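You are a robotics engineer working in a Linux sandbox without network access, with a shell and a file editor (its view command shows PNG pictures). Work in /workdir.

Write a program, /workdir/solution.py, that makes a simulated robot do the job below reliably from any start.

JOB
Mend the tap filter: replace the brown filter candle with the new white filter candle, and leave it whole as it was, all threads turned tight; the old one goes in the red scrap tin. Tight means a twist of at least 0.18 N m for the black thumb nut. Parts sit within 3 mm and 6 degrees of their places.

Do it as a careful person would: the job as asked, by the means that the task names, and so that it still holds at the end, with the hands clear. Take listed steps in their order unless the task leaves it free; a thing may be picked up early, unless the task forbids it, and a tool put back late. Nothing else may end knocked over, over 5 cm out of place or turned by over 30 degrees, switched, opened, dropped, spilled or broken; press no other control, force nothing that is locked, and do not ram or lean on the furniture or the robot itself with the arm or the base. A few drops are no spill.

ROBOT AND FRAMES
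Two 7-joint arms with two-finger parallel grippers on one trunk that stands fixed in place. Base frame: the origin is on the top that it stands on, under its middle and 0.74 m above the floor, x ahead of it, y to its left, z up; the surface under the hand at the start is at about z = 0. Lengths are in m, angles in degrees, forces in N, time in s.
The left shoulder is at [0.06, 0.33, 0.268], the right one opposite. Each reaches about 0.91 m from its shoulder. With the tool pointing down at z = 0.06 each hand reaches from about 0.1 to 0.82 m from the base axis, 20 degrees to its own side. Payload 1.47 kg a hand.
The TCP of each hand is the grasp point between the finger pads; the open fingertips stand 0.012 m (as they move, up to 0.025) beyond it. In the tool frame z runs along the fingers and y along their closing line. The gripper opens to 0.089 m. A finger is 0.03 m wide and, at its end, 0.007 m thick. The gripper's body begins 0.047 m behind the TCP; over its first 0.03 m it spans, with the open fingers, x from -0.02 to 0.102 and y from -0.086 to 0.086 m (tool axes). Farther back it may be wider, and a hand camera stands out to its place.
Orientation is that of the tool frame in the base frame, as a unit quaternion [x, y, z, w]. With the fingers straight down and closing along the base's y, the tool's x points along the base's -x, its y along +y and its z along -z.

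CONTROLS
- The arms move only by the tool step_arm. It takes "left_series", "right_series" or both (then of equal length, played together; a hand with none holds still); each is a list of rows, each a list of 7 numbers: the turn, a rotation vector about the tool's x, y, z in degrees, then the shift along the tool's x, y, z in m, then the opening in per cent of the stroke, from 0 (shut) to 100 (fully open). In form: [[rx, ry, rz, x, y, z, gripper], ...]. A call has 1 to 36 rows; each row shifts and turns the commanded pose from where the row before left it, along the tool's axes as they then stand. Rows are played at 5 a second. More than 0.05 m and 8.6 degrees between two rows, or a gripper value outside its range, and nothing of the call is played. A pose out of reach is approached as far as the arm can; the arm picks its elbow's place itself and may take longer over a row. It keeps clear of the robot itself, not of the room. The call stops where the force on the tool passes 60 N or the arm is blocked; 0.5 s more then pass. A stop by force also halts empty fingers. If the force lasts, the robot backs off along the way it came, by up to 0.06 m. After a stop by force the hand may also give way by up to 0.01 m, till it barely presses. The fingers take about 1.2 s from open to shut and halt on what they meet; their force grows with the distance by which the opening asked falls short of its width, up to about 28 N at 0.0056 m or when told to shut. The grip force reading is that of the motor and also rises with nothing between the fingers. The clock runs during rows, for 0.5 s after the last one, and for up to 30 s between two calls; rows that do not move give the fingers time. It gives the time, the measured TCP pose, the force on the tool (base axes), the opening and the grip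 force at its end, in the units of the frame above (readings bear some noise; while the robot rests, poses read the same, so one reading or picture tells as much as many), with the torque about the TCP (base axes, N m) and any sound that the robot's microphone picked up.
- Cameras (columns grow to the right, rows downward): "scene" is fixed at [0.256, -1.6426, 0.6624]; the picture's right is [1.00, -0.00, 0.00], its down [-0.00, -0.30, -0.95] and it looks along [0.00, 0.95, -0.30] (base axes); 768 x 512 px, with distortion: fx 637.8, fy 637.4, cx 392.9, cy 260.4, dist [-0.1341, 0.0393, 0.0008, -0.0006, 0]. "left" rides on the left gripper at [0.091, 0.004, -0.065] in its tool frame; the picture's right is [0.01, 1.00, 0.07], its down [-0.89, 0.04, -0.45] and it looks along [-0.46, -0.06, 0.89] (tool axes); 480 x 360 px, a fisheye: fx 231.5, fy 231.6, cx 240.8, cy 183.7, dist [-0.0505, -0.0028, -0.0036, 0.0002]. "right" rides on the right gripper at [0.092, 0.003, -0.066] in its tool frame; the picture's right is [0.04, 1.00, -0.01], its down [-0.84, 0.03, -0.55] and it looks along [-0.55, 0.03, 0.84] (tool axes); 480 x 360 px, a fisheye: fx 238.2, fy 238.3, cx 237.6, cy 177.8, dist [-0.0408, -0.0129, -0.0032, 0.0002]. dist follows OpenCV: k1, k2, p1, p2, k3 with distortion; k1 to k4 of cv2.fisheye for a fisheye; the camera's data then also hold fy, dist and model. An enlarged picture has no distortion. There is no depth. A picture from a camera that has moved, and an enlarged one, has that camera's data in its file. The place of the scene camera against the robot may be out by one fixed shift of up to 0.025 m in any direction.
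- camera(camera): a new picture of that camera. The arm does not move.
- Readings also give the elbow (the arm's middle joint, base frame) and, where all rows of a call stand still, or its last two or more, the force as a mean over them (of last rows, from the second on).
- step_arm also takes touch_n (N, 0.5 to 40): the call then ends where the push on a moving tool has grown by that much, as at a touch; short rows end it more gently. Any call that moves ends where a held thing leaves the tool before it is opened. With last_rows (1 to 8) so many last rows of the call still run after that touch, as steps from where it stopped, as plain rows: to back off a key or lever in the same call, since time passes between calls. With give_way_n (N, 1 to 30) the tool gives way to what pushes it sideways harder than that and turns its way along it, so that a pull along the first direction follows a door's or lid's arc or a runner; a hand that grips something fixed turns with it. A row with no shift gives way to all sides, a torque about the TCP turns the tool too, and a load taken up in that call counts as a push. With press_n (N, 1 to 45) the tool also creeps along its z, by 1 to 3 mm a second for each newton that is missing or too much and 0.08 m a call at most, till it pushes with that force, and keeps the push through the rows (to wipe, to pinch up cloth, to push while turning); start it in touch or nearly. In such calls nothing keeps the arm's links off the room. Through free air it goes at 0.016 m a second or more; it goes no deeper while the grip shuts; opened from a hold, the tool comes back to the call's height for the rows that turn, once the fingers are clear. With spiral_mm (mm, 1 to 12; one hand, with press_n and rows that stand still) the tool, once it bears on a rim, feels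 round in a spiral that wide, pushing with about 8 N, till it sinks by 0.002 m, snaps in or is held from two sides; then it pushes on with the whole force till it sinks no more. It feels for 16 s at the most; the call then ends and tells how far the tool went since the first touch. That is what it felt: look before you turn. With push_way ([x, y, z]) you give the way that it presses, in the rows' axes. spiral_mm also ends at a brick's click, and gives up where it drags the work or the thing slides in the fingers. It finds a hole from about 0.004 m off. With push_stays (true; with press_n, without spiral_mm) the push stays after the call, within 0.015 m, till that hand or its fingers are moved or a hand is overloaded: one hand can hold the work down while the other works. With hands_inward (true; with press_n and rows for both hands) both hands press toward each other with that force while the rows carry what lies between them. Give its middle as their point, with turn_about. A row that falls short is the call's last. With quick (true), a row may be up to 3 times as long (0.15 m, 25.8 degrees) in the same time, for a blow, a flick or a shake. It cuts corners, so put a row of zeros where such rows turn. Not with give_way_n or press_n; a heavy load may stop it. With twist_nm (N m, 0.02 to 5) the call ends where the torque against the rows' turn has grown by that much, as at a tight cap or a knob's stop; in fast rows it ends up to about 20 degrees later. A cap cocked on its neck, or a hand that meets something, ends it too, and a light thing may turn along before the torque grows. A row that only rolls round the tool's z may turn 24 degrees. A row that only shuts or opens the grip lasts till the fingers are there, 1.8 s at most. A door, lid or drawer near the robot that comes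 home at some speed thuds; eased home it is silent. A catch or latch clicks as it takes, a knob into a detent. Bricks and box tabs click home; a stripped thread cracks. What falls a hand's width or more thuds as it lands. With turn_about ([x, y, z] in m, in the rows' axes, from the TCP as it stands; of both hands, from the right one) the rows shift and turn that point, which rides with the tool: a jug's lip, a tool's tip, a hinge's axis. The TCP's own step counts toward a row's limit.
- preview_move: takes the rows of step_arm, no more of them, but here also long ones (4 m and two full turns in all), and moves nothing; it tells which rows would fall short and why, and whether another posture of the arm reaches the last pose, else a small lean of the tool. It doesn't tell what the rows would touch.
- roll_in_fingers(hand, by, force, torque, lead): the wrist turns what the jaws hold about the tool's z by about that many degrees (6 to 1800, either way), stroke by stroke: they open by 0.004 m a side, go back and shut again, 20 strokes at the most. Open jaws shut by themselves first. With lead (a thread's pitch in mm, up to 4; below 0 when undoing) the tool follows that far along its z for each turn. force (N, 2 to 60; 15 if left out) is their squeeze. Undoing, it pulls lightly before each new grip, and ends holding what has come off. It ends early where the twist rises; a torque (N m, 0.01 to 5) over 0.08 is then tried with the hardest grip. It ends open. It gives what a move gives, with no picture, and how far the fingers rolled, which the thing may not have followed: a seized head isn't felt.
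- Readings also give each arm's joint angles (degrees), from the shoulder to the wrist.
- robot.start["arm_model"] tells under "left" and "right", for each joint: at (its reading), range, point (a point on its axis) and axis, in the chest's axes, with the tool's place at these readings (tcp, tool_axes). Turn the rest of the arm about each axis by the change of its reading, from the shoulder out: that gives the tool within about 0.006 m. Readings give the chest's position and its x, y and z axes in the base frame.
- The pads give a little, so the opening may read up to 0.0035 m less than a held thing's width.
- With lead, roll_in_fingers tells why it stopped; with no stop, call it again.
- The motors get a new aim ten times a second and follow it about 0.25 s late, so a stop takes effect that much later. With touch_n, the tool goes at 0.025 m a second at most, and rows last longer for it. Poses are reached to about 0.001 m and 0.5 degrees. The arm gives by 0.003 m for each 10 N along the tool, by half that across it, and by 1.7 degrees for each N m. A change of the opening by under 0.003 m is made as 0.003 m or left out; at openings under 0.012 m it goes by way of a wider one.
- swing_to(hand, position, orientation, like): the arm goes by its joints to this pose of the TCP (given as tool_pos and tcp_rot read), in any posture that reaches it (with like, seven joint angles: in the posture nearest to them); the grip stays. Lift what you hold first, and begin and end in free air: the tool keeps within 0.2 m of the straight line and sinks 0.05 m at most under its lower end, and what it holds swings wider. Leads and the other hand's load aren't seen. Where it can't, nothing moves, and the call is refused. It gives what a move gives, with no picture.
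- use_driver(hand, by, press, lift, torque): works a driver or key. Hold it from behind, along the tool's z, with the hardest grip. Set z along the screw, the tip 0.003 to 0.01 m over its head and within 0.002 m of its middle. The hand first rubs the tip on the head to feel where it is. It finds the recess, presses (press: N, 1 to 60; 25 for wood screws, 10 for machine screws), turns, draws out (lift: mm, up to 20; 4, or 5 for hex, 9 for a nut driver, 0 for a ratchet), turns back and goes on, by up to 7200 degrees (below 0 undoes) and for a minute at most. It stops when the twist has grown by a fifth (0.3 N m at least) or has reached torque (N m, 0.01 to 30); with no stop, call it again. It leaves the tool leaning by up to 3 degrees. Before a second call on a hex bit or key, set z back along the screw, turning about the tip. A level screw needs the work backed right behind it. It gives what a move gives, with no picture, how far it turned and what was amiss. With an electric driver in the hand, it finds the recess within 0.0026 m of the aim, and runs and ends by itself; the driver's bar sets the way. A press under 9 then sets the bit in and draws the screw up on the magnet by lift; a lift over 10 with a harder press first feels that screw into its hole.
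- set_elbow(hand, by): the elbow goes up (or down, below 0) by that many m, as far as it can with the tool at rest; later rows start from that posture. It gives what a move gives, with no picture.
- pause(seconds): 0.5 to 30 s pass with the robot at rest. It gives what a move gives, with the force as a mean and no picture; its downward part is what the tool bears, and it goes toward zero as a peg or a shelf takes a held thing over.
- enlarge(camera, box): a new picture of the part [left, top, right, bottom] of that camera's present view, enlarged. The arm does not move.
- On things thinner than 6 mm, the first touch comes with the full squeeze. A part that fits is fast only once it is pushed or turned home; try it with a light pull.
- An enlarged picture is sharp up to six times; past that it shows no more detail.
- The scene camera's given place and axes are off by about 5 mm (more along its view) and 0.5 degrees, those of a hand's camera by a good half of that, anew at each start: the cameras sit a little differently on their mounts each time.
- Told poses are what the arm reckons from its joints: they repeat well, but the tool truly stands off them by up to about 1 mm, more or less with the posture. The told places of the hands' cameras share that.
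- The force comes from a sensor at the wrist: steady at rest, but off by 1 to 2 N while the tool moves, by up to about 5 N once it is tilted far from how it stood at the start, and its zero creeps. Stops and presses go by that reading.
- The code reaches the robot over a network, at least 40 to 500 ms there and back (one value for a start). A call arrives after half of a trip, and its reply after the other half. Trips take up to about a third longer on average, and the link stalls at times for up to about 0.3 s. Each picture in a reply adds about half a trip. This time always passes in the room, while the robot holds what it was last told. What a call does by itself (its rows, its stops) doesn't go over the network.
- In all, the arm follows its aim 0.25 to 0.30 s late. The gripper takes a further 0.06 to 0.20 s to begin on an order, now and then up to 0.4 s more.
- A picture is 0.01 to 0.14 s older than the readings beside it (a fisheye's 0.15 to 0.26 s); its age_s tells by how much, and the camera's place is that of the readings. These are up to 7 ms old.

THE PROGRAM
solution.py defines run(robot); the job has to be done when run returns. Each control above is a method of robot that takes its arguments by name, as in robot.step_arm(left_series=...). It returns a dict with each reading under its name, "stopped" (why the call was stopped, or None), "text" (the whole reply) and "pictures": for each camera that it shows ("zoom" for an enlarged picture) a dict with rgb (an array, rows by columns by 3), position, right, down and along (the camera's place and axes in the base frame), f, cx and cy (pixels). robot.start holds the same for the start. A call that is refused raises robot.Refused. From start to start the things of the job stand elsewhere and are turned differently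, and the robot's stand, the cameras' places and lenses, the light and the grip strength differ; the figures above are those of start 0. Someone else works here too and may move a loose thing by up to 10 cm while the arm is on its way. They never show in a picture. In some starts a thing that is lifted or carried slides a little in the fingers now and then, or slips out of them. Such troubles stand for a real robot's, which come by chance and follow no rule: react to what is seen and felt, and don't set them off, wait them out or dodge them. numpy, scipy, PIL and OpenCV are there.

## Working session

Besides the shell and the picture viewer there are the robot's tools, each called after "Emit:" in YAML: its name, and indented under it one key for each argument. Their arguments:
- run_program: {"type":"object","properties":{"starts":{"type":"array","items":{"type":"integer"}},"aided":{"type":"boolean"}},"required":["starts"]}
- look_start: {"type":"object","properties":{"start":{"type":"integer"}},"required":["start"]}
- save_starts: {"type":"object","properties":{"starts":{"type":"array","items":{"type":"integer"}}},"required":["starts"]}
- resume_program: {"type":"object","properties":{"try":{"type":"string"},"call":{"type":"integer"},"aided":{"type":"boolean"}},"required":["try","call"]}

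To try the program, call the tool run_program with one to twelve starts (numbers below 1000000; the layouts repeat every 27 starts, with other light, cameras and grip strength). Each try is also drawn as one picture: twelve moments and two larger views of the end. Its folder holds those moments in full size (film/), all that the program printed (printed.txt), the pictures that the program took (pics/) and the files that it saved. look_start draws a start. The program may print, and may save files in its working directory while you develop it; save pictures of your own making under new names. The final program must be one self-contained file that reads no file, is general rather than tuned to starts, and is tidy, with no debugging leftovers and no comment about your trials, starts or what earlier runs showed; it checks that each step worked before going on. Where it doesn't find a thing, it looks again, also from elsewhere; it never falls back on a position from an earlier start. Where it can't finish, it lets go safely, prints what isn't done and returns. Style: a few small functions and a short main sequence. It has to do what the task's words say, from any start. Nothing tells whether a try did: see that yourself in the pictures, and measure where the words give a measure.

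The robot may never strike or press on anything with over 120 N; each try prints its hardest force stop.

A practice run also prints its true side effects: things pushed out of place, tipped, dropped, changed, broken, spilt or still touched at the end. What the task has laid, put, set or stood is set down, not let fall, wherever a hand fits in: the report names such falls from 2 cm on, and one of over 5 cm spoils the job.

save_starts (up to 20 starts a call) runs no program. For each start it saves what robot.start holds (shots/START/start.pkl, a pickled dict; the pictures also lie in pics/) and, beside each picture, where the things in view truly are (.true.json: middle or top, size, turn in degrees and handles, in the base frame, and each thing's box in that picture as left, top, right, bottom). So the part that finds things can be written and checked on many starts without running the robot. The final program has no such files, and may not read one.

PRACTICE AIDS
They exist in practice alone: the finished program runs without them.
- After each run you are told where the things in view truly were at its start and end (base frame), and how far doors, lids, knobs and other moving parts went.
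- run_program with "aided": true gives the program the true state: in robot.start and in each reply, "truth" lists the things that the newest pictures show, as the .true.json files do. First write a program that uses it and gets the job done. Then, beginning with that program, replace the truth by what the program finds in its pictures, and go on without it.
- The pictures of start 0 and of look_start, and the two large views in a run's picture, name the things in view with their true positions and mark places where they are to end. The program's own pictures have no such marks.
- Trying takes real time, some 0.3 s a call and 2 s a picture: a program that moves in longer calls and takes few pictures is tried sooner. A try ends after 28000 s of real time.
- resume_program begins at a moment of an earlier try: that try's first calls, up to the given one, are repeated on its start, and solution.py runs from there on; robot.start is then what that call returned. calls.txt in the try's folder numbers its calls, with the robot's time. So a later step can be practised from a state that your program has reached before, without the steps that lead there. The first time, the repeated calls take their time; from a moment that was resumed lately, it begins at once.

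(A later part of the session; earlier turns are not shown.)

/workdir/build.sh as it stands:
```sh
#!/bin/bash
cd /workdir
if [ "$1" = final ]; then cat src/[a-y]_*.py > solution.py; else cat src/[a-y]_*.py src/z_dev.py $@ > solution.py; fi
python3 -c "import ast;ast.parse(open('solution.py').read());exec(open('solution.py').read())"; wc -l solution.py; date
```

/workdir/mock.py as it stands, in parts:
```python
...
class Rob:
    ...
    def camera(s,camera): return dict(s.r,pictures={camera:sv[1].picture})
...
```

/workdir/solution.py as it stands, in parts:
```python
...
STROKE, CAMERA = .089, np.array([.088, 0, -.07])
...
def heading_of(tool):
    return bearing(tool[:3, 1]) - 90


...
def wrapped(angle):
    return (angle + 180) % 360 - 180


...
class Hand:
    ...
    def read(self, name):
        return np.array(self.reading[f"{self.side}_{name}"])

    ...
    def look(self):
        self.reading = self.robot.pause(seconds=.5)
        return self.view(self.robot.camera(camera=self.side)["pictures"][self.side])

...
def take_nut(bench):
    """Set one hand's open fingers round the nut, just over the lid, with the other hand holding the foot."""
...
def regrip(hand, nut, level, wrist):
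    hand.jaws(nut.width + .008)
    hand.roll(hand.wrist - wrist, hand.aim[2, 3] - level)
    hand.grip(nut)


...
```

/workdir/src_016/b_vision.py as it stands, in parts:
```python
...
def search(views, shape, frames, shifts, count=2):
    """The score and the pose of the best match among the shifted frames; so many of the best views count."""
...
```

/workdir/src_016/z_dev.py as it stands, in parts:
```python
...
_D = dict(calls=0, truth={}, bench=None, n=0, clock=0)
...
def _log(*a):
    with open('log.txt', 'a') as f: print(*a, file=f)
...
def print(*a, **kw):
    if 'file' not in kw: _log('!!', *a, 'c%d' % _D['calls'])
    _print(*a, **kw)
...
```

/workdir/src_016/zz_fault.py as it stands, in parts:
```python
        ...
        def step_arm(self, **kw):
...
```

Emit:
run_program:
  starts: [1001,1002,1003,1004,1005,1006,1007,1008,1009,1010,1011,1012]

```text
start 1001: the program ran to its end; ended at 622 s after 353 calls; force stops 0; side effects: none; picture: runs/017_start1001/film.png
truly, at the start (base frame, m): blue filter foot middle [0.25, -0.084, 0.083], turned -152.0 degrees; white filter candle middle [0.168, 0.149, 0.054], turned -161.0 degrees; clear filter tube middle [0.25, -0.084, 0.08], turned -152.0 degrees; blue filter lid middle [0.25, -0.084, 0.138], turned -152.0 degrees; black thumb nut middle [0.25, -0.084, 0.157], turned -152.0 degrees; brown filter candle middle [0.25, -0.084, 0.08], turned -152.0 degrees; scrap top [0.218, -0.306, 0.003], turned -82.0 degrees; tap filter leaflet middle [0.493, -0.106, 0.131], turned -89.0 degrees; red scrap tin middle [0.218, -0.306, 0.015], turned -82.0 degrees; candle board middle [0.179, 0.113, 0.011], turned -96.0 degrees
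truly, at the end (base frame, m): blue filter foot middle [0.251, -0.086, 0.083], turned -153.0 degrees; white filter candle middle [0.25, -0.087, 0.08], turned -161.0 degrees; clear filter tube middle [0.251, -0.086, 0.08], turned 82.0 degrees; blue filter lid middle [0.251, -0.086, 0.138], turned -153.0 degrees; black thumb nut middle [0.251, -0.086, 0.157], turned -90.0 degrees; brown filter candle middle [0.219, -0.308, 0.048], turned -17.0 degrees; scrap top [0.218, -0.306, 0.003], turned -82.0 degrees; pink wrapped soap middle [0.089, 0.572, 0.017], turned 98.0 degrees
truly, parts that move: brown gift mailer right outer wall turns from 90 (shut) to 0 (open) degrees: -0 at the start, -0 to -0 on the way, -0 at the end; brown gift mailer back wall turns from 90 (shut) to 0 (open) degrees: -0 at the start, -0 to -0 on the way, -0 at the end; brown gift mailer lid turns from 90 (shut) to 0 (open) degrees: -0 at the start, -0 to -0 on the way, -0 at the end; brown gift mailer right lid wing turns from 90 (shut) to 0 (open) degrees: 0 at the start, 0 to 0 on the way, 0 at the end

start 1002: the program ran to its end; ended at 712 s after 365 calls; force stops 0; side effects: none; picture: runs/017_start1002/film.png
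truly, at the start (base frame, m): blue filter foot middle [0.17, -0.035, 0.085], turned -132.0 degrees; white filter candle middle [0.238, 0.215, 0.054], turned -100.0 degrees; clear filter tube middle [0.17, -0.035, 0.081], turned -132.0 degrees; blue filter lid middle [0.17, -0.035, 0.14], turned -132.0 degrees; black thumb nut middle [0.17, -0.035, 0.16], turned -132.0 degrees; brown filter candle middle [0.17, -0.035, 0.081], turned -132.0 degrees; scrap top [0.204, -0.252, 0.003], turned -66.0 degrees; tap filter leaflet middle [0.531, -0.035, 0.131], turned -85.0 degrees; red scrap tin middle [0.204, -0.252, 0.014], turned -66.0 degrees; candle board middle [0.219, 0.19, 0.012], turned -79.0 degrees
truly, at the end (base frame, m): blue filter foot middle [0.172, -0.039, 0.085], turned -134.0 degrees; white filter candle middle [0.172, -0.038, 0.081], turned -104.0 degrees; clear filter tube middle [0.172, -0.039, 0.081], turned -119.0 degrees; blue filter lid middle [0.172, -0.038, 0.14], turned -164.0 degrees; black thumb nut middle [0.172, -0.039, 0.16], turned -19.0 degrees; brown filter candle middle [0.204, -0.254, 0.048], turned 4.0 degrees; scrap top [0.204, -0.252, 0.003], turned -66.0 degrees; pink wrapped soap middle [0.149, 0.582, 0.009], turned -58.0 degrees; folded red t-shirt middle [0.004, 0.68, 0.009], turned -92.0 degrees

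start 1003: the program ran to its end; ended at 658 s after 360 calls; force stops 0; side effects: none; picture: runs/017_start1003/film.png
truly, at the start (base frame, m): blue filter foot middle [0.386, -0.273, 0.08], turned -39.0 degrees; white filter candle middle [0.235, -0.096, 0.049], turned -12.0 degrees; clear filter tube middle [0.386, -0.273, 0.076], turned -39.0 degrees; blue filter lid middle [0.386, -0.273, 0.136], turned -39.0 degrees; black thumb nut middle [0.386, -0.273, 0.159], turned -161.0 degrees; brown filter candle middle [0.386, -0.273, 0.076], turned -39.0 degrees; scrap top [0.495, -0.43, -0.005], turned -45.0 degrees; tap filter leaflet middle [0.588, -0.078, 0.124], turned -65.0 degrees; candle board middle [0.269, -0.077, 0.004], turned -62.0 degrees; red scrap tin middle [0.495, -0.43, 0.005], turned -45.0 degrees
truly, at the end (base frame, m): blue filter foot middle [0.388, -0.28, 0.08], turned -41.0 degrees; white filter candle middle [0.389, -0.28, 0.076], turned -45.0 degrees; clear filter tube middle [0.388, -0.28, 0.076], turned -100.0 degrees; blue filter lid middle [0.388, -0.28, 0.136], turned -57.0 degrees; black thumb nut middle [0.388, -0.28, 0.157], turned 165.0 degrees; brown filter candle middle [0.496, -0.43, 0.042], turned -69.0 degrees; scrap top [0.495, -0.43, -0.005], turned -45.0 degrees
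truly, parts that move: brown gift mailer front wall turns from 90 (shut) to 0 (open) degrees: 0 at the start, 0 to 0 on the way, 0 at the end

start 1004: the program ran to its end; ended at 654 s after 343 calls; force stops 0; side effects: none; picture: runs/017_start1004/film.png
truly, at the start (base frame, m): blue filter foot middle [0.308, -0.107, 0.083], turned -16.0 degrees; white filter candle middle [0.158, 0.082, 0.053], turned 28.0 degrees; clear filter tube middle [0.308, -0.107, 0.08], turned -16.0 degrees; blue filter lid middle [0.308, -0.107, 0.136], turned -16.0 degrees; black thumb nut middle [0.308, -0.107, 0.157], turned 175.0 degrees; brown filter candle middle [0.308, -0.107, 0.08], turned -16.0 degrees; scrap top [0.375, -0.329, 0.003], turned -64.0 degrees; red scrap tin middle [0.375, -0.329, 0.015], turned -64.0 degrees; tap filter leaflet middle [0.543, 0.015, 0.132], turned -56.0 degrees; candle board middle [0.182, 0.079, 0.012], turned -57.0 degrees
truly, at the end (base frame, m): blue filter foot middle [0.307, -0.107, 0.083], turned -16.0 degrees; white filter candle middle [0.308, -0.108, 0.08], turned 0.0 degrees; clear filter tube middle [0.308, -0.107, 0.079], turned -2.0 degrees; blue filter lid middle [0.307, -0.107, 0.136], turned -18.0 degrees; black thumb nut middle [0.307, -0.107, 0.156], turned -157.0 degrees; brown filter candle middle [0.376, -0.329, 0.047], turned -61.0 degrees; scrap top [0.375, -0.329, 0.003], turned -64.0 degrees
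truly, parts that move: brown gift mailer back wall turns from 90 (shut) to 0 (open) degrees: -0 at the start, -0 to -0 on the way, -0 at the end

start 1005: the program ran to its end; ended at 704 s after 387 calls; force stops 0; side effects: none; picture: runs/017_start1005/film.png
truly, at the start (base frame, m): blue filter foot middle [0.207, -0.047, 0.075], turned -31.0 degrees; white filter candle middle [0.192, 0.121, 0.046], turned -178.0 degrees; clear filter tube middle [0.207, -0.047, 0.072], turned -31.0 degrees; blue filter lid middle [0.207, -0.047, 0.129], turned -31.0 degrees; black thumb nut middle [0.207, -0.047, 0.149], turned -31.0 degrees; brown filter candle middle [0.207, -0.047, 0.072], turned -31.0 degrees; scrap top [0.3, -0.317, -0.004], turned -74.0 degrees; tap filter leaflet middle [0.505, -0.038, 0.124], turned -78.0 degrees; red scrap tin middle [0.3, -0.317, 0.008], turned -74.0 degrees; candle board middle [0.157, 0.151, 0.004], turned -83.0 degrees
truly, at the end (base frame, m): blue filter foot middle [0.207, -0.049, 0.075], turned -32.0 degrees; white filter candle middle [0.207, -0.049, 0.072], turned -178.0 degrees; clear filter tube middle [0.207, -0.049, 0.072], turned -32.0 degrees; blue filter lid middle [0.207, -0.049, 0.129], turned -32.0 degrees; black thumb nut middle [0.207, -0.049, 0.149], turned 36.0 degrees; brown filter candle middle [0.298, -0.319, 0.04], turned 44.0 degrees; scrap top [0.3, -0.317, -0.004], turned -74.0 degrees; pink wrapped soap middle [0.069, 0.549, 0.002], turned 58.0 degrees
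truly, parts that move: brown gift mailer front wall turns from 90 (shut) to 0 (open) degrees: 0 at the start, 0 to 0 on the way, 0 at the end; brown gift mailer right front ear turns from 90 (shut) to 0 (open) degrees: -0 at the start, -0 to -0 on the way, -0 at the end; brown gift mailer left front ear turns from 90 (shut) to 0 (open) degrees: -0 at the start, -0 to -0 on the way, -0 at the end

start 1006: the program ran to its end; ended at 706 s after 363 calls; force stops 0; side effects: none; picture: runs/017_start1006/film.png
truly, at the start (base frame, m): blue filter foot middle [0.51, 0.093, 0.08], turned -2.0 degrees; white filter candle middle [0.322, -0.035, 0.049], turned -107.0 degrees; clear filter tube middle [0.51, 0.093, 0.077], turned -2.0 degrees; blue filter lid middle [0.51, 0.093, 0.137], turned -2.0 degrees; black thumb nut middle [0.51, 0.093, 0.16], turned -10.0 degrees; brown filter candle middle [0.51, 0.093, 0.077], turned -2.0 degrees; scrap top [0.786, 0.022, -0.004], turned 3.0 degrees; candle board middle [0.264, -0.018, 0.005], turned 30.0 degrees; tap filter leaflet middle [0.555, 0.32, 0.124], turned 0.0 degrees
truly, at the end (base frame, m): blue filter foot middle [0.513, 0.102, 0.08], turned 2.0 degrees; white filter candle middle [0.512, 0.102, 0.077], turned -79.0 degrees; clear filter tube middle [0.513, 0.102, 0.077], turned 17.0 degrees; blue filter lid middle [0.513, 0.102, 0.137], turned -22.0 degrees; black thumb nut middle [0.513, 0.102, 0.158], turned 51.0 degrees; brown filter candle middle [0.787, 0.022, 0.043], turned -12.0 degrees; scrap top [0.786, 0.022, -0.004], turned 3.0 degrees
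truly, parts that move: brown gift mailer left outer wall turns from 90 (shut) to 0 (open) degrees: -0 at the start, -0 to -0 on the way, -0 at the end; brown gift mailer lid turns from 90 (shut) to 0 (open) degrees: -0 at the start, -0 to -0 on the way, -0 at the end

start 1007: the program ran to its end; ended at 646 s after 362 calls; force stops 0; side effects: none; picture: runs/017_start1007/film.png
truly, at the start (base frame, m): blue filter foot middle [0.434, -0.098, 0.08], turned -84.0 degrees; white filter candle middle [0.191, -0.056, 0.049], turned 146.0 degrees; clear filter tube middle [0.434, -0.098, 0.076], turned -84.0 degrees; blue filter lid middle [0.434, -0.098, 0.135], turned -84.0 degrees; black thumb nut middle [0.434, -0.098, 0.157], turned -85.0 degrees; brown filter candle middle [0.434, -0.098, 0.076], turned -84.0 degrees; scrap top [0.592, -0.308, -0.003], turned -46.0 degrees; tap filter leaflet middle [0.633, 0.031, 0.126], turned -32.0 degrees; candle board middle [0.244, -0.072, 0.006], turned -49.0 degrees; red scrap tin middle [0.592, -0.308, 0.007], turned -46.0 degrees
truly, at the end (base frame, m): blue filter foot middle [0.435, -0.098, 0.08], turned -84.0 degrees; white filter candle middle [0.435, -0.098, 0.076], turned 116.0 degrees; clear filter tube middle [0.435, -0.098, 0.076], turned -135.0 degrees; blue filter lid middle [0.435, -0.099, 0.135], turned 171.0 degrees; black thumb nut middle [0.435, -0.098, 0.155], turned 92.0 degrees; brown filter candle middle [0.592, -0.309, 0.043], turned -74.0 degrees; scrap top [0.592, -0.308, -0.003], turned -46.0 degrees
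Setback: the right hand met something on its way down.

start 1008: the program ran to its end; ended at 956 s after 440 calls; force stops 0; side effects: none; picture: runs/017_start1008/film.png
truly, at the start (base frame, m): blue filter foot middle [0.299, -0.11, 0.076], turned 18.0 degrees; white filter candle middle [0.112, 0.076, 0.047], turned -28.0 degrees; clear filter tube middle [0.299, -0.11, 0.073], turned 18.0 degrees; blue filter lid middle [0.299, -0.11, 0.13], turned 18.0 degrees; black thumb nut middle [0.299, -0.11, 0.152], turned -109.0 degrees; brown filter candle middle [0.299, -0.11, 0.073], turned 18.0 degrees; scrap top [0.479, -0.23, -0.003], turned -60.0 degrees; tap filter leaflet middle [0.508, 0.109, 0.125], turned -34.0 degrees; red scrap tin middle [0.479, -0.23, 0.007], turned -60.0 degrees
truly, at the end (base frame, m): blue filter foot middle [0.301, -0.113, 0.076], turned 18.0 degrees; white filter candle middle [0.302, -0.113, 0.073], turned -59.0 degrees; clear filter tube middle [0.302, -0.113, 0.073], turned 49.0 degrees; blue filter lid middle [0.301, -0.113, 0.13], turned 67.0 degrees; black thumb nut middle [0.301, -0.113, 0.15], turned -90.0 degrees; brown filter candle middle [0.478, -0.229, 0.041], turned 92.0 degrees; scrap top [0.479, -0.23, -0.003], turned -60.0 degrees
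truly, parts that move: brown gift mailer right inner wall turns from 90 (shut) to 0 (open) degrees: 0 at the start, 0 to 0 on the way, 0 at the end; brown gift mailer right outer wall turns from 90 (shut) to 0 (open) degrees: -0 at the start, -0 to -0 on the way, -0 at the end; brown gift mailer right wall top turns from 90 (shut) to 0 (open) degrees: 0 at the start, 0 to 0 on the way, 0 at the end
Setback: the lid left the fingers.
Setback: the lid left the fingers.

start 1009: the program ran to its end; ended at 702 s after 351 calls; force stops 0; side effects: none; picture: runs/017_start1009/film.png
truly, at the start (base frame, m): blue filter foot middle [0.308, -0.293, 0.086], turned -97.0 degrees; white filter candle middle [0.283, -0.117, 0.056], turned -75.0 degrees; clear filter tube middle [0.308, -0.293, 0.083], turned -97.0 degrees; blue filter lid middle [0.308, -0.293, 0.141], turned -97.0 degrees; black thumb nut middle [0.308, -0.293, 0.162], turned -126.0 degrees; brown filter candle middle [0.308, -0.293, 0.083], turned -97.0 degrees; scrap top [0.513, -0.463, 0.004], turned -18.0 degrees; tap filter leaflet middle [0.593, -0.049, 0.132], turned -43.0 degrees; red scrap tin middle [0.513, -0.463, 0.015], turned -18.0 degrees; candle board middle [0.249, -0.089, 0.013], turned -63.0 degrees
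truly, at the end (base frame, m): blue filter foot middle [0.31, -0.3, 0.086], turned -96.0 degrees; white filter candle middle [0.31, -0.3, 0.083], turned -120.0 degrees; clear filter tube middle [0.31, -0.299, 0.083], turned -97.0 degrees; blue filter lid middle [0.31, -0.3, 0.141], turned -126.0 degrees; black thumb nut middle [0.31, -0.3, 0.161], turned -105.0 degrees; brown filter candle middle [0.512, -0.463, 0.049], turned -7.0 degrees; scrap top [0.513, -0.463, 0.004], turned -18.0 degrees
truly, parts that move: brown gift mailer lid turns from 90 (shut) to 0 (open) degrees: -0 at the start, -0 to -0 on the way, -0 at the end; brown gift mailer left lid wing turns from 90 (shut) to 0 (open) degrees: 0 at the start, 0 to 0 on the way, 0 at the end

start 1010: the program ran to its end; ended at 688 s after 387 calls; force stops 0; side effects: none; picture: runs/017_start1010/film.png
truly, at the start (base frame, m): blue filter foot middle [0.255, -0.049, 0.085], turned -79.0 degrees; white filter candle middle [0.164, 0.148, 0.055], turned -124.0 degrees; clear filter tube middle [0.255, -0.049, 0.082], turned -79.0 degrees; blue filter lid middle [0.255, -0.049, 0.141], turned -79.0 degrees; black thumb nut middle [0.255, -0.049, 0.161], turned -79.0 degrees; brown filter candle middle [0.255, -0.049, 0.082], turned -79.0 degrees; scrap top [0.317, -0.227, 0.002], turned -71.0 degrees; red scrap tin middle [0.317, -0.227, 0.014], turned -71.0 degrees; tap filter leaflet middle [0.531, 0.043, 0.131], turned -74.0 degrees; candle board middle [0.173, 0.201, 0.011], turned -80.0 degrees
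truly, at the end (base frame, m): blue filter foot middle [0.255, -0.05, 0.085], turned -80.0 degrees; white filter candle middle [0.256, -0.05, 0.082], turned -124.0 degrees; clear filter tube middle [0.256, -0.05, 0.082], turned 25.0 degrees; blue filter lid middle [0.256, -0.05, 0.141], turned -81.0 degrees; black thumb nut middle [0.255, -0.05, 0.161], turned -131.0 degrees; brown filter candle middle [0.317, -0.224, 0.048], turned -139.0 degrees; scrap top [0.317, -0.227, 0.002], turned -71.0 degrees; pink wrapped soap middle [0.05, 0.643, 0.008], turned -76.0 degrees
truly, parts that move: brown gift mailer right outer wall turns from 90 (shut) to 0 (open) degrees: -0 at the start, -0 to -0 on the way, -0 at the end; brown gift mailer right wall top turns from 90 (shut) to 0 (open) degrees: 0 at the start, 0 to 0 on the way, 0 at the end; brown gift mailer right front ear turns from 90 (shut) to 0 (open) degrees: -0 at the start, -0 to -0 on the way, -0 at the end; brown gift mailer front wall turns from 90 (shut) to 0 (open) degrees: 0 at the start, 0 to 0 on the way, 0 at the end

start 1011: the program ran to its end; ended at 822 s after 423 calls; force stops 0; side effects: none; picture: runs/017_start1011/film.png
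truly, at the start (base frame, m): blue filter foot middle [0.356, 0.079, 0.078], turned -144.0 degrees; white filter candle middle [0.466, 0.277, 0.049], turned -176.0 degrees; clear filter tube middle [0.356, 0.079, 0.075], turned -144.0 degrees; blue filter lid middle [0.356, 0.079, 0.131], turned -144.0 degrees; black thumb nut middle [0.356, 0.079, 0.152], turned -2.0 degrees; brown filter candle middle [0.356, 0.079, 0.075], turned -144.0 degrees; scrap top [0.144, -0.054, -0.001], turned -124.0 degrees; tap filter leaflet middle [0.543, -0.054, 0.128], turned -108.0 degrees; candle board middle [0.445, 0.297, 0.008], turned -115.0 degrees; red scrap tin middle [0.144, -0.054, 0.01], turned -124.0 degrees
truly, at the end (base frame, m): blue filter foot middle [0.357, 0.079, 0.078], turned -144.0 degrees; white filter candle middle [0.357, 0.079, 0.075], turned 155.0 degrees; clear filter tube middle [0.358, 0.079, 0.075], turned 65.0 degrees; blue filter lid middle [0.357, 0.079, 0.131], turned -24.0 degrees; black thumb nut middle [0.357, 0.079, 0.15], turned 73.0 degrees; brown filter candle middle [0.144, -0.055, 0.043], turned -24.0 degrees; scrap top [0.144, -0.054, -0.001], turned -124.0 degrees
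truly, parts that move: brown gift mailer right outer wall turns from 90 (shut) to 0 (open) degrees: -0 at the start, -0 to -0 on the way, -0 at the end; brown gift mailer back wall turns from 90 (shut) to 0 (open) degrees: -0 at the start, -0 to -0 on the way, -0 at the end; brown gift mailer left outer wall turns from 90 (shut) to 0 (open) degrees: -0 at the start, -0 to -0 on the way, -0 at the end; brown gift mailer right wall top turns from 90 (shut) to 0 (open) degrees: 0 at the start, 0 to 0 on the way, 0 at the end; brown gift mailer right inner wall turns from 90 (shut) to 0 (open) degrees: 0 at the start, 0 to 0 on the way, 0 at the end
Setback: the thumb nut is not where it was.

start 1012: the program ran to its end; ended at 640 s after 346 calls; force stops 0; side effects: none; picture: runs/017_start1012/film.png
truly, at the start (base frame, m): blue filter foot middle [0.416, 0.108, 0.087], turned -25.0 degrees; white filter candle middle [0.174, 0.038, 0.056], turned -8.0 degrees; clear filter tube middle [0.416, 0.108, 0.084], turned -25.0 degrees; blue filter lid middle [0.416, 0.108, 0.143], turned -25.0 degrees; black thumb nut middle [0.416, 0.108, 0.166], turned -140.0 degrees; brown filter candle middle [0.416, 0.108, 0.084], turned -25.0 degrees; scrap top [0.653, 0.138, 0.004], turned 25.0 degrees; tap filter leaflet middle [0.386, 0.39, 0.132], turned 11.0 degrees; candle board middle [0.211, 0.064, 0.013], turned 9.0 degrees
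truly, at the end (base frame, m): blue filter foot middle [0.416, 0.108, 0.087], turned -25.0 degrees; white filter candle middle [0.417, 0.108, 0.084], turned 37.0 degrees; clear filter tube middle [0.416, 0.108, 0.084], turned 4.0 degrees; blue filter lid middle [0.416, 0.108, 0.143], turned -41.0 degrees; black thumb nut middle [0.416, 0.108, 0.164], turned 61.0 degrees; brown filter candle middle [0.652, 0.138, 0.05], turned 95.0 degrees; scrap top [0.653, 0.138, 0.004], turned 25.0 degrees; tap filter leaflet middle [0.386, 0.39, 0.132], turned 11.0 degrees
truly, parts that move: brown gift mailer front wall turns from 90 (shut) to 0 (open) degrees: 0 at the start, 0 to 0 on the way, 0 at the end; brown gift mailer right front ear turns from 90 (shut) to 0 (open) degrees: -0 at the start, -0 to -0 on the way, -0 at the end
```

```bash
cd /workdir && ls runs/017_start1002; grep -n "twist" runs/017_start1002/calls.txt | tail -4 | cut -c1-330; grep -E "twist" runs/015_start30/log.txt | tail -5 | sed -E 's/ j \[[^]]*\]//' | cut -c1-210
```

```text
calls.txt
film
film.png
pics
printed.txt
solution.py
   c338 t631 r step_ 31 ('twist_nm', 0.12) [0.1722, -0.0373, 0.1798] h77 l0.1 F [1.1, 1.9, 0.6] Tz -0.02 w 0.0257 
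   c342 t646 r step_ 31 ('twist_nm', 0.12) [0.1722, -0.0373, 0.1801] h77 l0.3 F [1.1, 1.0, 0.2] Tz -0.03 w 0.0259 
   c346 t657 r step_ 31 ('twist_nm', 0.12) [0.1719, -0.0378, 0.1801] h-117 l0.3 F [-0.8, -1.3, 0.1] Tz -0.14 w 0.0248 STOP row 15 (right hand): the torque grew by the amount asked; the commanded pose is
   c351 t668 r step_ 36 ('twist_nm', 0.3) [0.1719, -0.0369, 0.18] h-68 l0.5 F [-0.1, -0.4, 0.6] Tz -0.25 w 0.0248 STOP row 16 (right hand): the torque grew by the amount asked; the commanded pose is
   c355 t674 r step_ 36 ('twist_nm', 0.3) [0.1713, -0.037, 0.18] h-46 l0.5 F [0.0, 0.1, 0.2] Tz -0.06 w 0.0257 STOP row 5 (right hand): the torque grew by the amount asked; the commanded pose is 
```

View /workdir/runs/017_start1008/film.png

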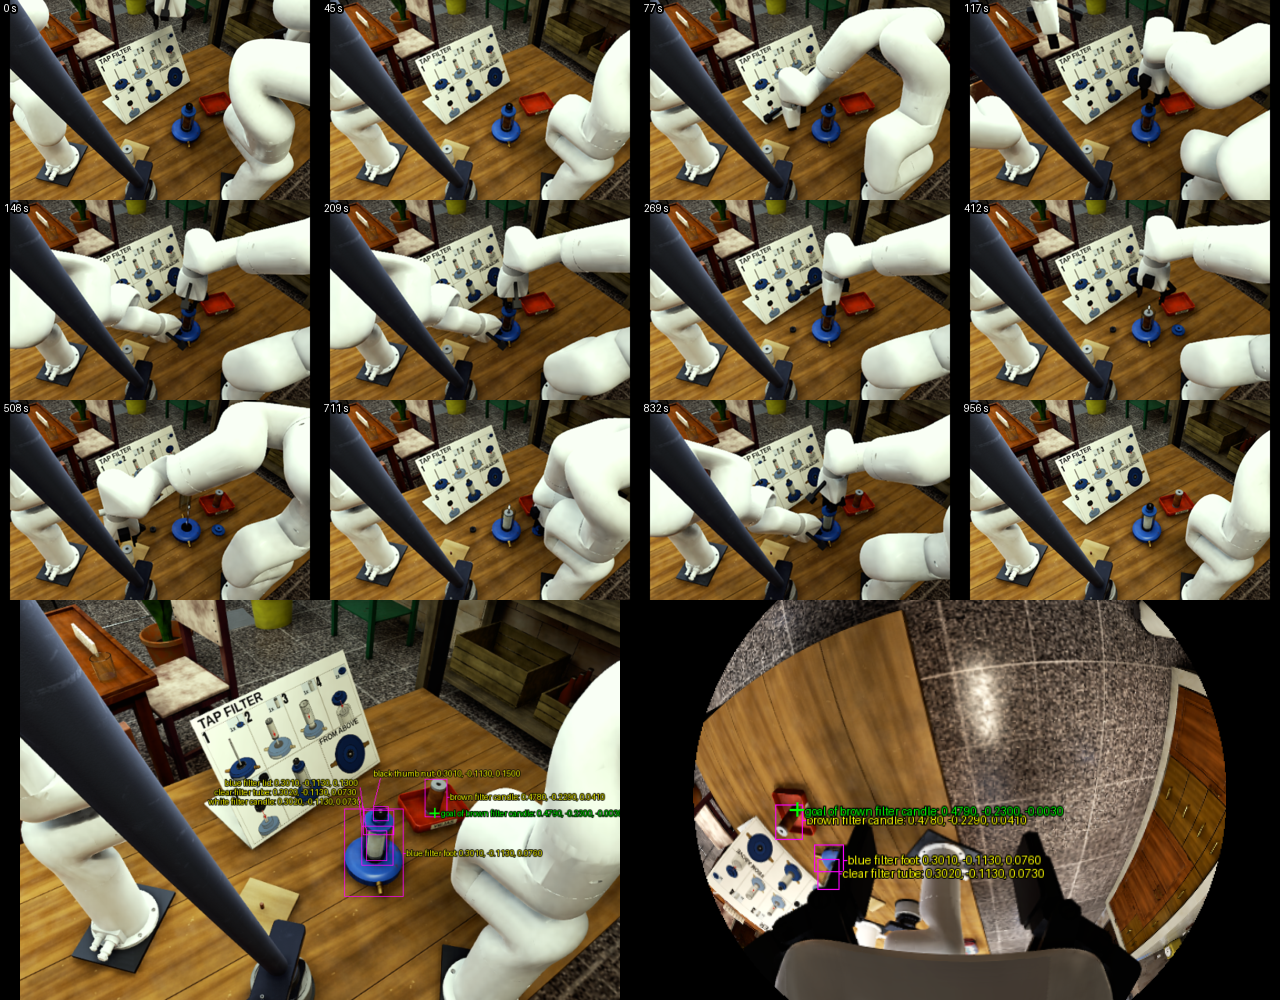

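```bash
cd /workdir && tail -32 runs/017_start1002/calls.txt | head -6 | cut -c1-160; python3 - <<'EOF'
import glob,re
out=[]
for f in sorted(glob.glob('runs/01[56]_*/log.txt')):
    L=[l for l in open(f) if l.startswith('   c')]
    r=[]
    for a,b in zip(L,L[1:]):
        if "'twist_nm', 0.3" in b:
            g=lambda l:float(re.search(r'Tz (\S+)',l)[1]); m=re.search(r'STOP row (\d+)',b)
            r.append('%+.2f>%+.2f@%s'%(g(a),g(b),m[1] if m else '-'))
    if r: out.append(f[7:-8].replace('_start','.')+' '+' '.join(r))
print('\n'.join(out))
EOF
grep -l "crack" runs/01[3-6]*/log.txt
```

```text
334 639.0 s step_arm
335 640.3 s step_arm
336 644.0 s step_arm
337 645.2 s step_arm
338 646.6 s step_arm
339 648.2 s step_arm
5.23 +0.03>-0.15@12 +0.02>-0.19@3
5.24 +0.17>-0.12@10 -0.03>-0.23@8
5.27 +0.01>-0.19@28 +0.00>-0.25@15
5.28 +0.00>-0.25@13 -0.01>-0.22@3
5.29 -0.03>-0.22@12 +0.02>-0.16@3
5.30 -0.04>-0.25@16 +0.01>-0.06@5
5.31 -0.02>-0.23@7 +0.01>-0.07@13
5.32 +0.02>-0.12@16 +0.03>-0.02@4
5.39 -0.02>-0.21@10 +0.11>-0.18@3
5.40 +0.06>-0.01@11 +0.06>-0.12@3
6.10 -0.02>-0.16@19 +0.02>-0.22@24
6.13 +0.01>-0.12@16 +0.01>-0.20@8
6.17 +0.06>-0.14@15 +0.01>-0.27@7
6.20 +0.00>-0.21@22 +0.00>-0.21@3
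6.21 +0.01>+0.00@28 +0.06>-0.25@3
6.34 -0.03>-0.13@19 +0.02>-0.13@3
6.35 -0.04>-0.20@22 -0.01>-0.23@3
6.36 +0.01>-0.20@16 -0.01>-0.25@7
6.41 +0.02>-0.21@14 +0.04>-0.18@3
6.45 +0.09>-0.28@18 -0.09>+0.09@3
6.49 +0.00>-0.11@8 -0.17>-0.27@3
```

```bash
cd /workdir && cp solution.py final_017.py && cat > src/zz_twist.py <<'EOF'
_cf = check_filter
def check_filter(bench):
    _cf(bench)
    worker, level = take_nut(bench)
    yaw = lambda: (worker.look(), _D['truth']['black thumb nut']['yaw'] - _D['truth']['blue filter foot']['yaw'])[1]
    for way in (1, -1):
        regrip(worker, bench.nut, level, 0)
        out, h0, y0 = [], heading_of(worker.tool), yaw()
        for i in range(14):
            worker.reading = worker.robot.step_arm(**{worker.side + '_series': [[0, 0, way * (.25 if way > 0 else .5), 0, 0, 0, 100 * worker.opening / STROKE]]})
            t = worker.read('wrist_torque')[2]; out.append('%.2f' % t)
            if way > 0 and t < -.26: break
        worker.aim = worker.tool
        _log('!! TWIST', way, *out, 'hand turned %.1f nut turned %.0f' % (wrapped(heading_of(worker.tool) - h0), wrapped(yaw() - y0)))
EOF
./build.sh src/zz_twist.py
```

```text
1431 solution.py
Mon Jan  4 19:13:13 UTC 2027
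```

Emit:
run_program:
  starts: [1002,1011,1001,1005]
  aided: true

```text
start 1002: the program ran to its end; ended at 945 s after 489 calls; force stops 0; side effects: none; picture: runs/018_start1002/film.png
truly, at the start (base frame, m): blue filter foot middle [0.17, -0.035, 0.085], turned -132.0 degrees; white filter candle middle [0.238, 0.215, 0.054], turned -100.0 degrees; clear filter tube middle [0.17, -0.035, 0.081], turned -132.0 degrees; blue filter lid middle [0.17, -0.035, 0.14], turned -132.0 degrees; black thumb nut middle [0.17, -0.035, 0.16], turned -132.0 degrees; brown filter candle middle [0.17, -0.035, 0.081], turned -132.0 degrees; scrap top [0.204, -0.252, 0.003], turned -66.0 degrees; tap filter leaflet middle [0.531, -0.035, 0.131], turned -85.0 degrees; red scrap tin middle [0.204, -0.252, 0.014], turned -66.0 degrees; candle board middle [0.219, 0.19, 0.012], turned -79.0 degrees
truly, at the end (base frame, m): blue filter foot middle [0.173, -0.042, 0.085], turned -135.0 degrees; white filter candle middle [0.173, -0.043, 0.081], turned -87.0 degrees; clear filter tube middle [0.173, -0.043, 0.081], turned -131.0 degrees; blue filter lid middle [0.173, -0.043, 0.14], turned 149.0 degrees; black thumb nut middle [0.173, -0.042, 0.16], turned -66.0 degrees; brown filter candle middle [0.205, -0.253, 0.048], turned -133.0 degrees; scrap top [0.204, -0.252, 0.003], turned -66.0 degrees; pink wrapped soap middle [0.149, 0.582, 0.009], turned -58.0 degrees; folded red t-shirt middle [0.004, 0.68, 0.009], turned -92.0 degrees
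Setback: the clear tube is not where it was.

start 1011: the program ran to its end; ended at 746 s after 435 calls; force stops 0; side effects: none; picture: runs/018_start1011/film.png
truly, at the start (base frame, m): blue filter foot middle [0.356, 0.079, 0.078], turned -144.0 degrees; white filter candle middle [0.466, 0.277, 0.049], turned -176.0 degrees; clear filter tube middle [0.356, 0.079, 0.075], turned -144.0 degrees; blue filter lid middle [0.356, 0.079, 0.131], turned -144.0 degrees; black thumb nut middle [0.356, 0.079, 0.152], turned -2.0 degrees; brown filter candle middle [0.356, 0.079, 0.075], turned -144.0 degrees; scrap top [0.144, -0.054, -0.001], turned -124.0 degrees; tap filter leaflet middle [0.543, -0.054, 0.128], turned -108.0 degrees; candle board middle [0.445, 0.297, 0.008], turned -115.0 degrees; red scrap tin middle [0.144, -0.054, 0.01], turned -124.0 degrees
truly, at the end (base frame, m): blue filter foot middle [0.362, 0.082, 0.078], turned -150.0 degrees; white filter candle middle [0.362, 0.081, 0.075], turned 149.0 degrees; clear filter tube middle [0.363, 0.081, 0.075], turned -105.0 degrees; blue filter lid middle [0.362, 0.081, 0.131], turned -165.0 degrees; black thumb nut middle [0.362, 0.082, 0.15], turned 146.0 degrees; brown filter candle middle [0.143, -0.056, 0.043], turned -69.0 degrees; scrap top [0.144, -0.054, -0.001], turned -124.0 degrees
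truly, parts that move: brown gift mailer right outer wall turns from 90 (shut) to 0 (open) degrees: -0 at the start, -0 to -0 on the way, -0 at the end; brown gift mailer left outer wall turns from 90 (shut) to 0 (open) degrees: -0 at the start, -0 to -0 on the way, -0 at the end; brown gift mailer back wall turns from 90 (shut) to 0 (open) degrees: -0 at the start, -0 to -0 on the way, -0 at the end; brown gift mailer right inner wall turns from 90 (shut) to 0 (open) degrees: 0 at the start, 0 to 0 on the way, 0 at the end; brown gift mailer right wall top turns from 90 (shut) to 0 (open) degrees: 0 at the start, 0 to 0 on the way, 0 at the end

start 1001: the program ran to its end; ended at 694 s after 415 calls; force stops 0; side effects: none; picture: runs/018_start1001/film.png
truly, at the start (base frame, m): blue filter foot middle [0.25, -0.084, 0.083], turned -152.0 degrees; white filter candle middle [0.168, 0.149, 0.054], turned -161.0 degrees; clear filter tube middle [0.25, -0.084, 0.08], turned -152.0 degrees; blue filter lid middle [0.25, -0.084, 0.138], turned -152.0 degrees; black thumb nut middle [0.25, -0.084, 0.157], turned -152.0 degrees; brown filter candle middle [0.25, -0.084, 0.08], turned -152.0 degrees; scrap top [0.218, -0.306, 0.003], turned -82.0 degrees; tap filter leaflet middle [0.493, -0.106, 0.131], turned -89.0 degrees; red scrap tin middle [0.218, -0.306, 0.015], turned -82.0 degrees; candle board middle [0.179, 0.113, 0.011], turned -96.0 degrees
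truly, at the end (base frame, m): blue filter foot middle [0.252, -0.087, 0.083], turned -153.0 degrees; white filter candle middle [0.252, -0.087, 0.08], turned -161.0 degrees; clear filter tube middle [0.252, -0.087, 0.08], turned 84.0 degrees; blue filter lid middle [0.252, -0.087, 0.138], turned -150.0 degrees; black thumb nut middle [0.252, -0.087, 0.157], turned -79.0 degrees; brown filter candle middle [0.218, -0.309, 0.048], turned -17.0 degrees; scrap top [0.218, -0.306, 0.003], turned -82.0 degrees; pink wrapped soap middle [0.089, 0.572, 0.017], turned 98.0 degrees
truly, parts that move: brown gift mailer right outer wall turns from 90 (shut) to 0 (open) degrees: -0 at the start, -0 to -0 on the way, -0 at the end; brown gift mailer back wall turns from 90 (shut) to 0 (open) degrees: -0 at the start, -0 to -0 on the way, -0 at the end; brown gift mailer lid turns from 90 (shut) to 0 (open) degrees: -0 at the start, -0 to -0 on the way, -0 at the end; brown gift mailer right lid wing turns from 90 (shut) to 0 (open) degrees: 0 at the start, 0 to 0 on the way, 0 at the end

start 1005: the program ran to its end; ended at 785 s after 451 calls; force stops 0; side effects: none; picture: runs/018_start1005/film.png
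truly, at the start (base frame, m): blue filter foot middle [0.207, -0.047, 0.075], turned -31.0 degrees; white filter candle middle [0.192, 0.121, 0.046], turned -178.0 degrees; clear filter tube middle [0.207, -0.047, 0.072], turned -31.0 degrees; blue filter lid middle [0.207, -0.047, 0.129], turned -31.0 degrees; black thumb nut middle [0.207, -0.047, 0.149], turned -31.0 degrees; brown filter candle middle [0.207, -0.047, 0.072], turned -31.0 degrees; scrap top [0.3, -0.317, -0.004], turned -74.0 degrees; tap filter leaflet middle [0.505, -0.038, 0.124], turned -78.0 degrees; red scrap tin middle [0.3, -0.317, 0.008], turned -74.0 degrees; candle board middle [0.157, 0.151, 0.004], turned -83.0 degrees
truly, at the end (base frame, m): blue filter foot middle [0.208, -0.049, 0.075], turned -32.0 degrees; white filter candle middle [0.208, -0.049, 0.072], turned -164.0 degrees; clear filter tube middle [0.208, -0.049, 0.072], turned -33.0 degrees; blue filter lid middle [0.208, -0.05, 0.129], turned -33.0 degrees; black thumb nut middle [0.208, -0.049, 0.149], turned 36.0 degrees; brown filter candle middle [0.298, -0.319, 0.04], turned 44.0 degrees; scrap top [0.3, -0.317, -0.004], turned -74.0 degrees; pink wrapped soap middle [0.069, 0.549, 0.002], turned 58.0 degrees
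truly, parts that move: brown gift mailer front wall turns from 90 (shut) to 0 (open) degrees: 0 at the start, 0 to 0 on the way, 0 at the end; brown gift mailer right front ear turns from 90 (shut) to 0 (open) degrees: -0 at the start, -0 to -0 on the way, -0 at the end; brown gift mailer left front ear turns from 90 (shut) to 0 (open) degrees: -0 at the start, -0 to -0 on the way, -0 at the end
```

```bash
cd /workdir && cp final_017.py solution.py && for s in 1002 1011 1001 1005; do echo $s; grep -h TWIST runs/018_start$s/log.txt | cut -c4-; done; grep -h -B2 -A0 "not where" runs/018_start1002/log.txt | cut -c1-140;  grep -h "T clear\|= seek" runs/018_start1002/log.txt | cut -c1-140
```

```text
1002
TWIST 1 -0.02 -0.05 0.20 0.21 0.25 0.23 0.29 0.22 0.21 0.20 0.28 0.20 0.23 0.32 hand turned -2.8 nut turned -3
TWIST -1 -0.11 -0.04 -0.09 -0.18 -0.13 -0.03 -0.18 -0.14 -0.28 -0.14 -0.07 -0.23 -0.20 -0.25 hand turned 6.6 nut turned 7
1011
TWIST 1 0.24 0.16 0.22 0.20 0.29 0.16 0.17 0.19 0.21 0.28 0.24 0.19 0.24 0.20 hand turned -2.9 nut turned -2
TWIST -1 -0.20 -0.21 -0.23 -0.24 -0.22 -0.23 -0.21 -0.18 -0.22 -0.17 -0.24 -0.22 -0.17 -0.19 hand turned 6.8 nut turned 7
1001
TWIST 1 0.21 0.18 0.23 0.18 0.25 0.25 0.19 0.28 0.26 0.33 0.23 0.26 0.22 0.32 hand turned -3.2 nut turned -3
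TWIST -1 -0.15 -0.15 -0.27 -0.27 -0.16 -0.14 -0.27 -0.13 -0.14 -0.20 -0.14 -0.22 -0.21 -0.20 hand turned 6.5 nut turned 6
1005
TWIST 1 -0.02 0.14 0.15 0.27 0.28 0.15 0.18 0.29 0.08 0.26 0.20 0.22 0.20 0.16 hand turned -3.2 nut turned -2
TWIST -1 -0.25 -0.20 -0.23 -0.25 -0.18 -0.23 -0.20 -0.20 -0.23 -0.21 -0.19 -0.20 -0.17 -0.03 hand turned 6.8 nut turned 2
  fit#78 support 0.07 moved [-0.8, -0.6, 0.0]
  fit#79 support 0.10 moved [-0.0, -0.7, 0.0]
!! Setback: the clear tube is not where it was. c214
  T clear filter tube [0.17, -0.035, 0.081] -> [0.172, -0.037, 0.081] yaw -133.0 tilt 0
  T clear filter tube [0.172, -0.037, 0.081] -> [0.295, 0.056, 0.084] yaw -133.0 tilt 0
  T clear filter tube [0.295, 0.056, 0.084] -> [0.295, 0.056, 0.05] yaw -133.0 tilt 0
  T clear filter tube [0.295, 0.056, 0.05] -> [0.23, 0.075, 0.05] yaw -129.0 tilt 0
 = seek clear tube  err [0.1, -0.1, -0.5] tilt 0.0 true 0
  T clear filter tube [0.23, 0.075, 0.05] -> [0.172, -0.037, 0.254] yaw -129.0 tilt 0
  T clear filter tube [0.172, -0.037, 0.254] -> [0.172, -0.037, 0.081] yaw -129.0 tilt 0
  T clear filter tube [0.172, -0.038, 0.081] -> [0.172, -0.041, 0.081] yaw -130.0 tilt 0
```

```bash
cd /workdir && for s in 1001 1011; do grep -B18 -m1 TWIST runs/018_start$s/log.txt | grep '^   c' | head -4 | cut -c1-150; done; cat > curve.py <<'EOF'
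import numpy as np
def run(robot):
    s = robot.start
    k = max(('left', 'right'), key=lambda k: s[k + '_tool_pos'][2])
    w = s[k + '_grip_width']; shut, wide = 100 * (w - .012) / .089, 100 * (w + .008) / .089
    def step(a, g=shut, n=1, **kw):
        r = robot.step_arm(**{k + '_series': [[0, 0, a, 0, 0, a * .00104 / 300 * (g == shut), g]] * n}, **kw)
        for l in r['text'].split('\n'):
            if 'heard' in l: print(l[:60])
        return r
    def sweep(a, n):
        T = [step(a)[k + '_wrist_torque'][2] for _ in range(n)]
        T = np.reshape(T, (-1, 10))
        tr = {t['name']: t for t in robot.camera(camera=k).get('truth') or []}
        print(a * n, ' '.join('%.2f(%.2f)' % (m, d) for m, d in zip(T.mean(1), T.std(1))), 'nut', tr['black thumb nut']['yaw'], 'foot', tr['blue filter foot']['yaw'])
    sweep(-2, 60)
    sweep(2, 60)
    sweep(2, 60)
    for _ in range(2):
        step(0, wide); step(-20, wide, 12); step(0)
        sweep(2, 60); sweep(2, 60)
    raise SystemError('measurement only')
EOF
cp curve.py solution.py
```

```text
   c363 t630 r step_ 8 ('touch_n', 4) [0.2519, -0.0864, 0.1766] h-135 l0.3 F [0.3, 0.6, 0.4] Tz 0.02 w 0.0456 j [36, -30, 15, 152, 9, 56, 0] 
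   c364 t632 r step_ 1 [0.2519, -0.0864, 0.1767] h-135 l0.3 F [0.3, 0.5, 0.4] Tz 0.02 w 0.0335 j [36, -30, 15, 152, 9, 56, 0] 
   c365 t632 r step_ 1 [0.2519, -0.0864, 0.1767] h-135 l0.3 F [0.1, 0.6, 0.4] Tz 0.02 w 0.0335 j [36, -30, 15, 152, 9, 56, 0] 
   c366 t634 r step_ 1 [0.252, -0.0865, 0.1768] h-135 l0.3 F [0.7, 0.2, 0.4] Tz 0.01 w 0.0257 j [36, -30, 15, 152, 9, 56, 0] 
   c384 t682 l step_ 1 [0.362, 0.0808, 0.17] h-255 l0.1 F [-0.4, 0.1, -0.1] Tz 0.0 w 0.0323 j [46, -11, -6, 138, -1, 52, -34] 
   c385 t683 l step_ 2 [0.3621, 0.0809, 0.1702] h-221 l0.1 F [-0.1, -0.1, 0.0] Tz 0.01 w 0.0323 j [42, -11, -2, 138, 0, 52, -1] 
   c386 t684 l step_ 1 [0.3624, 0.0812, 0.1703] h-221 l0.0 F [1.0, 1.7, 0.0] Tz 0.03 w 0.0241 j [42, -11, -2, 138, 0, 52, -1] 
   c387 t685 l step_ 1 [0.3624, 0.0812, 0.1703] h-221 l0.0 F [0.6, 0.8, -0.2] Tz 0.06 w 0.0241 j [42, -11, -2, 138, 0, 52, -1] 
```

Emit:
resume_program:
  try: "018_start1001"
  call: 366
  aided: true

```text
start 1001: the program crashed; ended at 998 s after 433 calls; force stops 0; side effects: tf foot is still touched; tf nut is still touched; picture: runs/019_start1001/film.png
truly, at the start (base frame, m): blue filter foot middle [0.25, -0.084, 0.083], turned -152.0 degrees; white filter candle middle [0.168, 0.149, 0.054], turned -161.0 degrees; clear filter tube middle [0.25, -0.084, 0.08], turned -152.0 degrees; blue filter lid middle [0.25, -0.084, 0.138], turned -152.0 degrees; black thumb nut middle [0.25, -0.084, 0.157], turned -152.0 degrees; brown filter candle middle [0.25, -0.084, 0.08], turned -152.0 degrees; scrap top [0.218, -0.306, 0.003], turned -82.0 degrees; tap filter leaflet middle [0.493, -0.106, 0.131], turned -89.0 degrees; red scrap tin middle [0.218, -0.306, 0.015], turned -82.0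 degrees; candle board middle [0.179, 0.113, 0.011], turned -96.0 degrees
truly, at the end (base frame, m): blue filter foot middle [0.246, -0.085, 0.085], turned -171.0 degrees; white filter candle middle [0.247, -0.085, 0.082], turned -179.0 degrees; clear filter tube middle [0.246, -0.085, 0.081], turned 56.0 degrees; blue filter lid middle [0.247, -0.083, 0.139], turned 172.0 degrees; black thumb nut middle [0.248, -0.083, 0.159], turned 139.0 degrees; brown filter candle middle [0.218, -0.309, 0.048], turned -17.0 degrees; scrap top [0.218, -0.306, 0.003], turned -82.0 degrees; candle board middle [0.179, 0.113, 0.011], turned -96.0 degrees; tap filter leaflet middle [0.493, -0.106, 0.131], turned -89.0 degrees; red scrap tin middle [0.218, -0.306, 0.015], turned -82.0 degrees
-120 -0.19(0.04) -0.09(0.03) -0.00(0.02) -0.01(0.01) -0.01(0.01) -0.01(0.00) nut 36.0 foot -153.0
120 0.02(0.01) 0.03(0.00) 0.02(0.00) 0.05(0.03) 0.17(0.04) 0.28(0.03) nut -83.0 foot -153.0
120 0.29(0.05) 0.37(0.06) 0.51(0.03) 0.48(0.07) 0.31(0.08) 0.49(0.06) nut -131.0 foot -161.0
120 0.42(0.15) 0.44(0.04) 0.36(0.14) 0.47(0.06) 0.38(0.10) 0.50(0.06) nut -166.0 foot -164.0
120 0.35(0.08) 0.27(0.12) 0.40(0.04) 0.32(0.08) 0.50(0.06) 0.34(0.06) nut 174.0 foot -170.0
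120 0.27(0.05) 0.49(0.04) 0.35(0.05) 0.51(0.04) 0.49(0.02) 0.47(0.09) nut 156.0 foot -167.0
120 0.52(0.12) 0.22(0.07) 0.39(0.02) 0.28(0.05) 0.51(0.05) 0.35(0.07) nut 139.0 foot -171.0
Traceback (most recent call last):
  File "solution.py", line 22, in run
    raise SystemError('measurement only')
SystemError: measurement only
```

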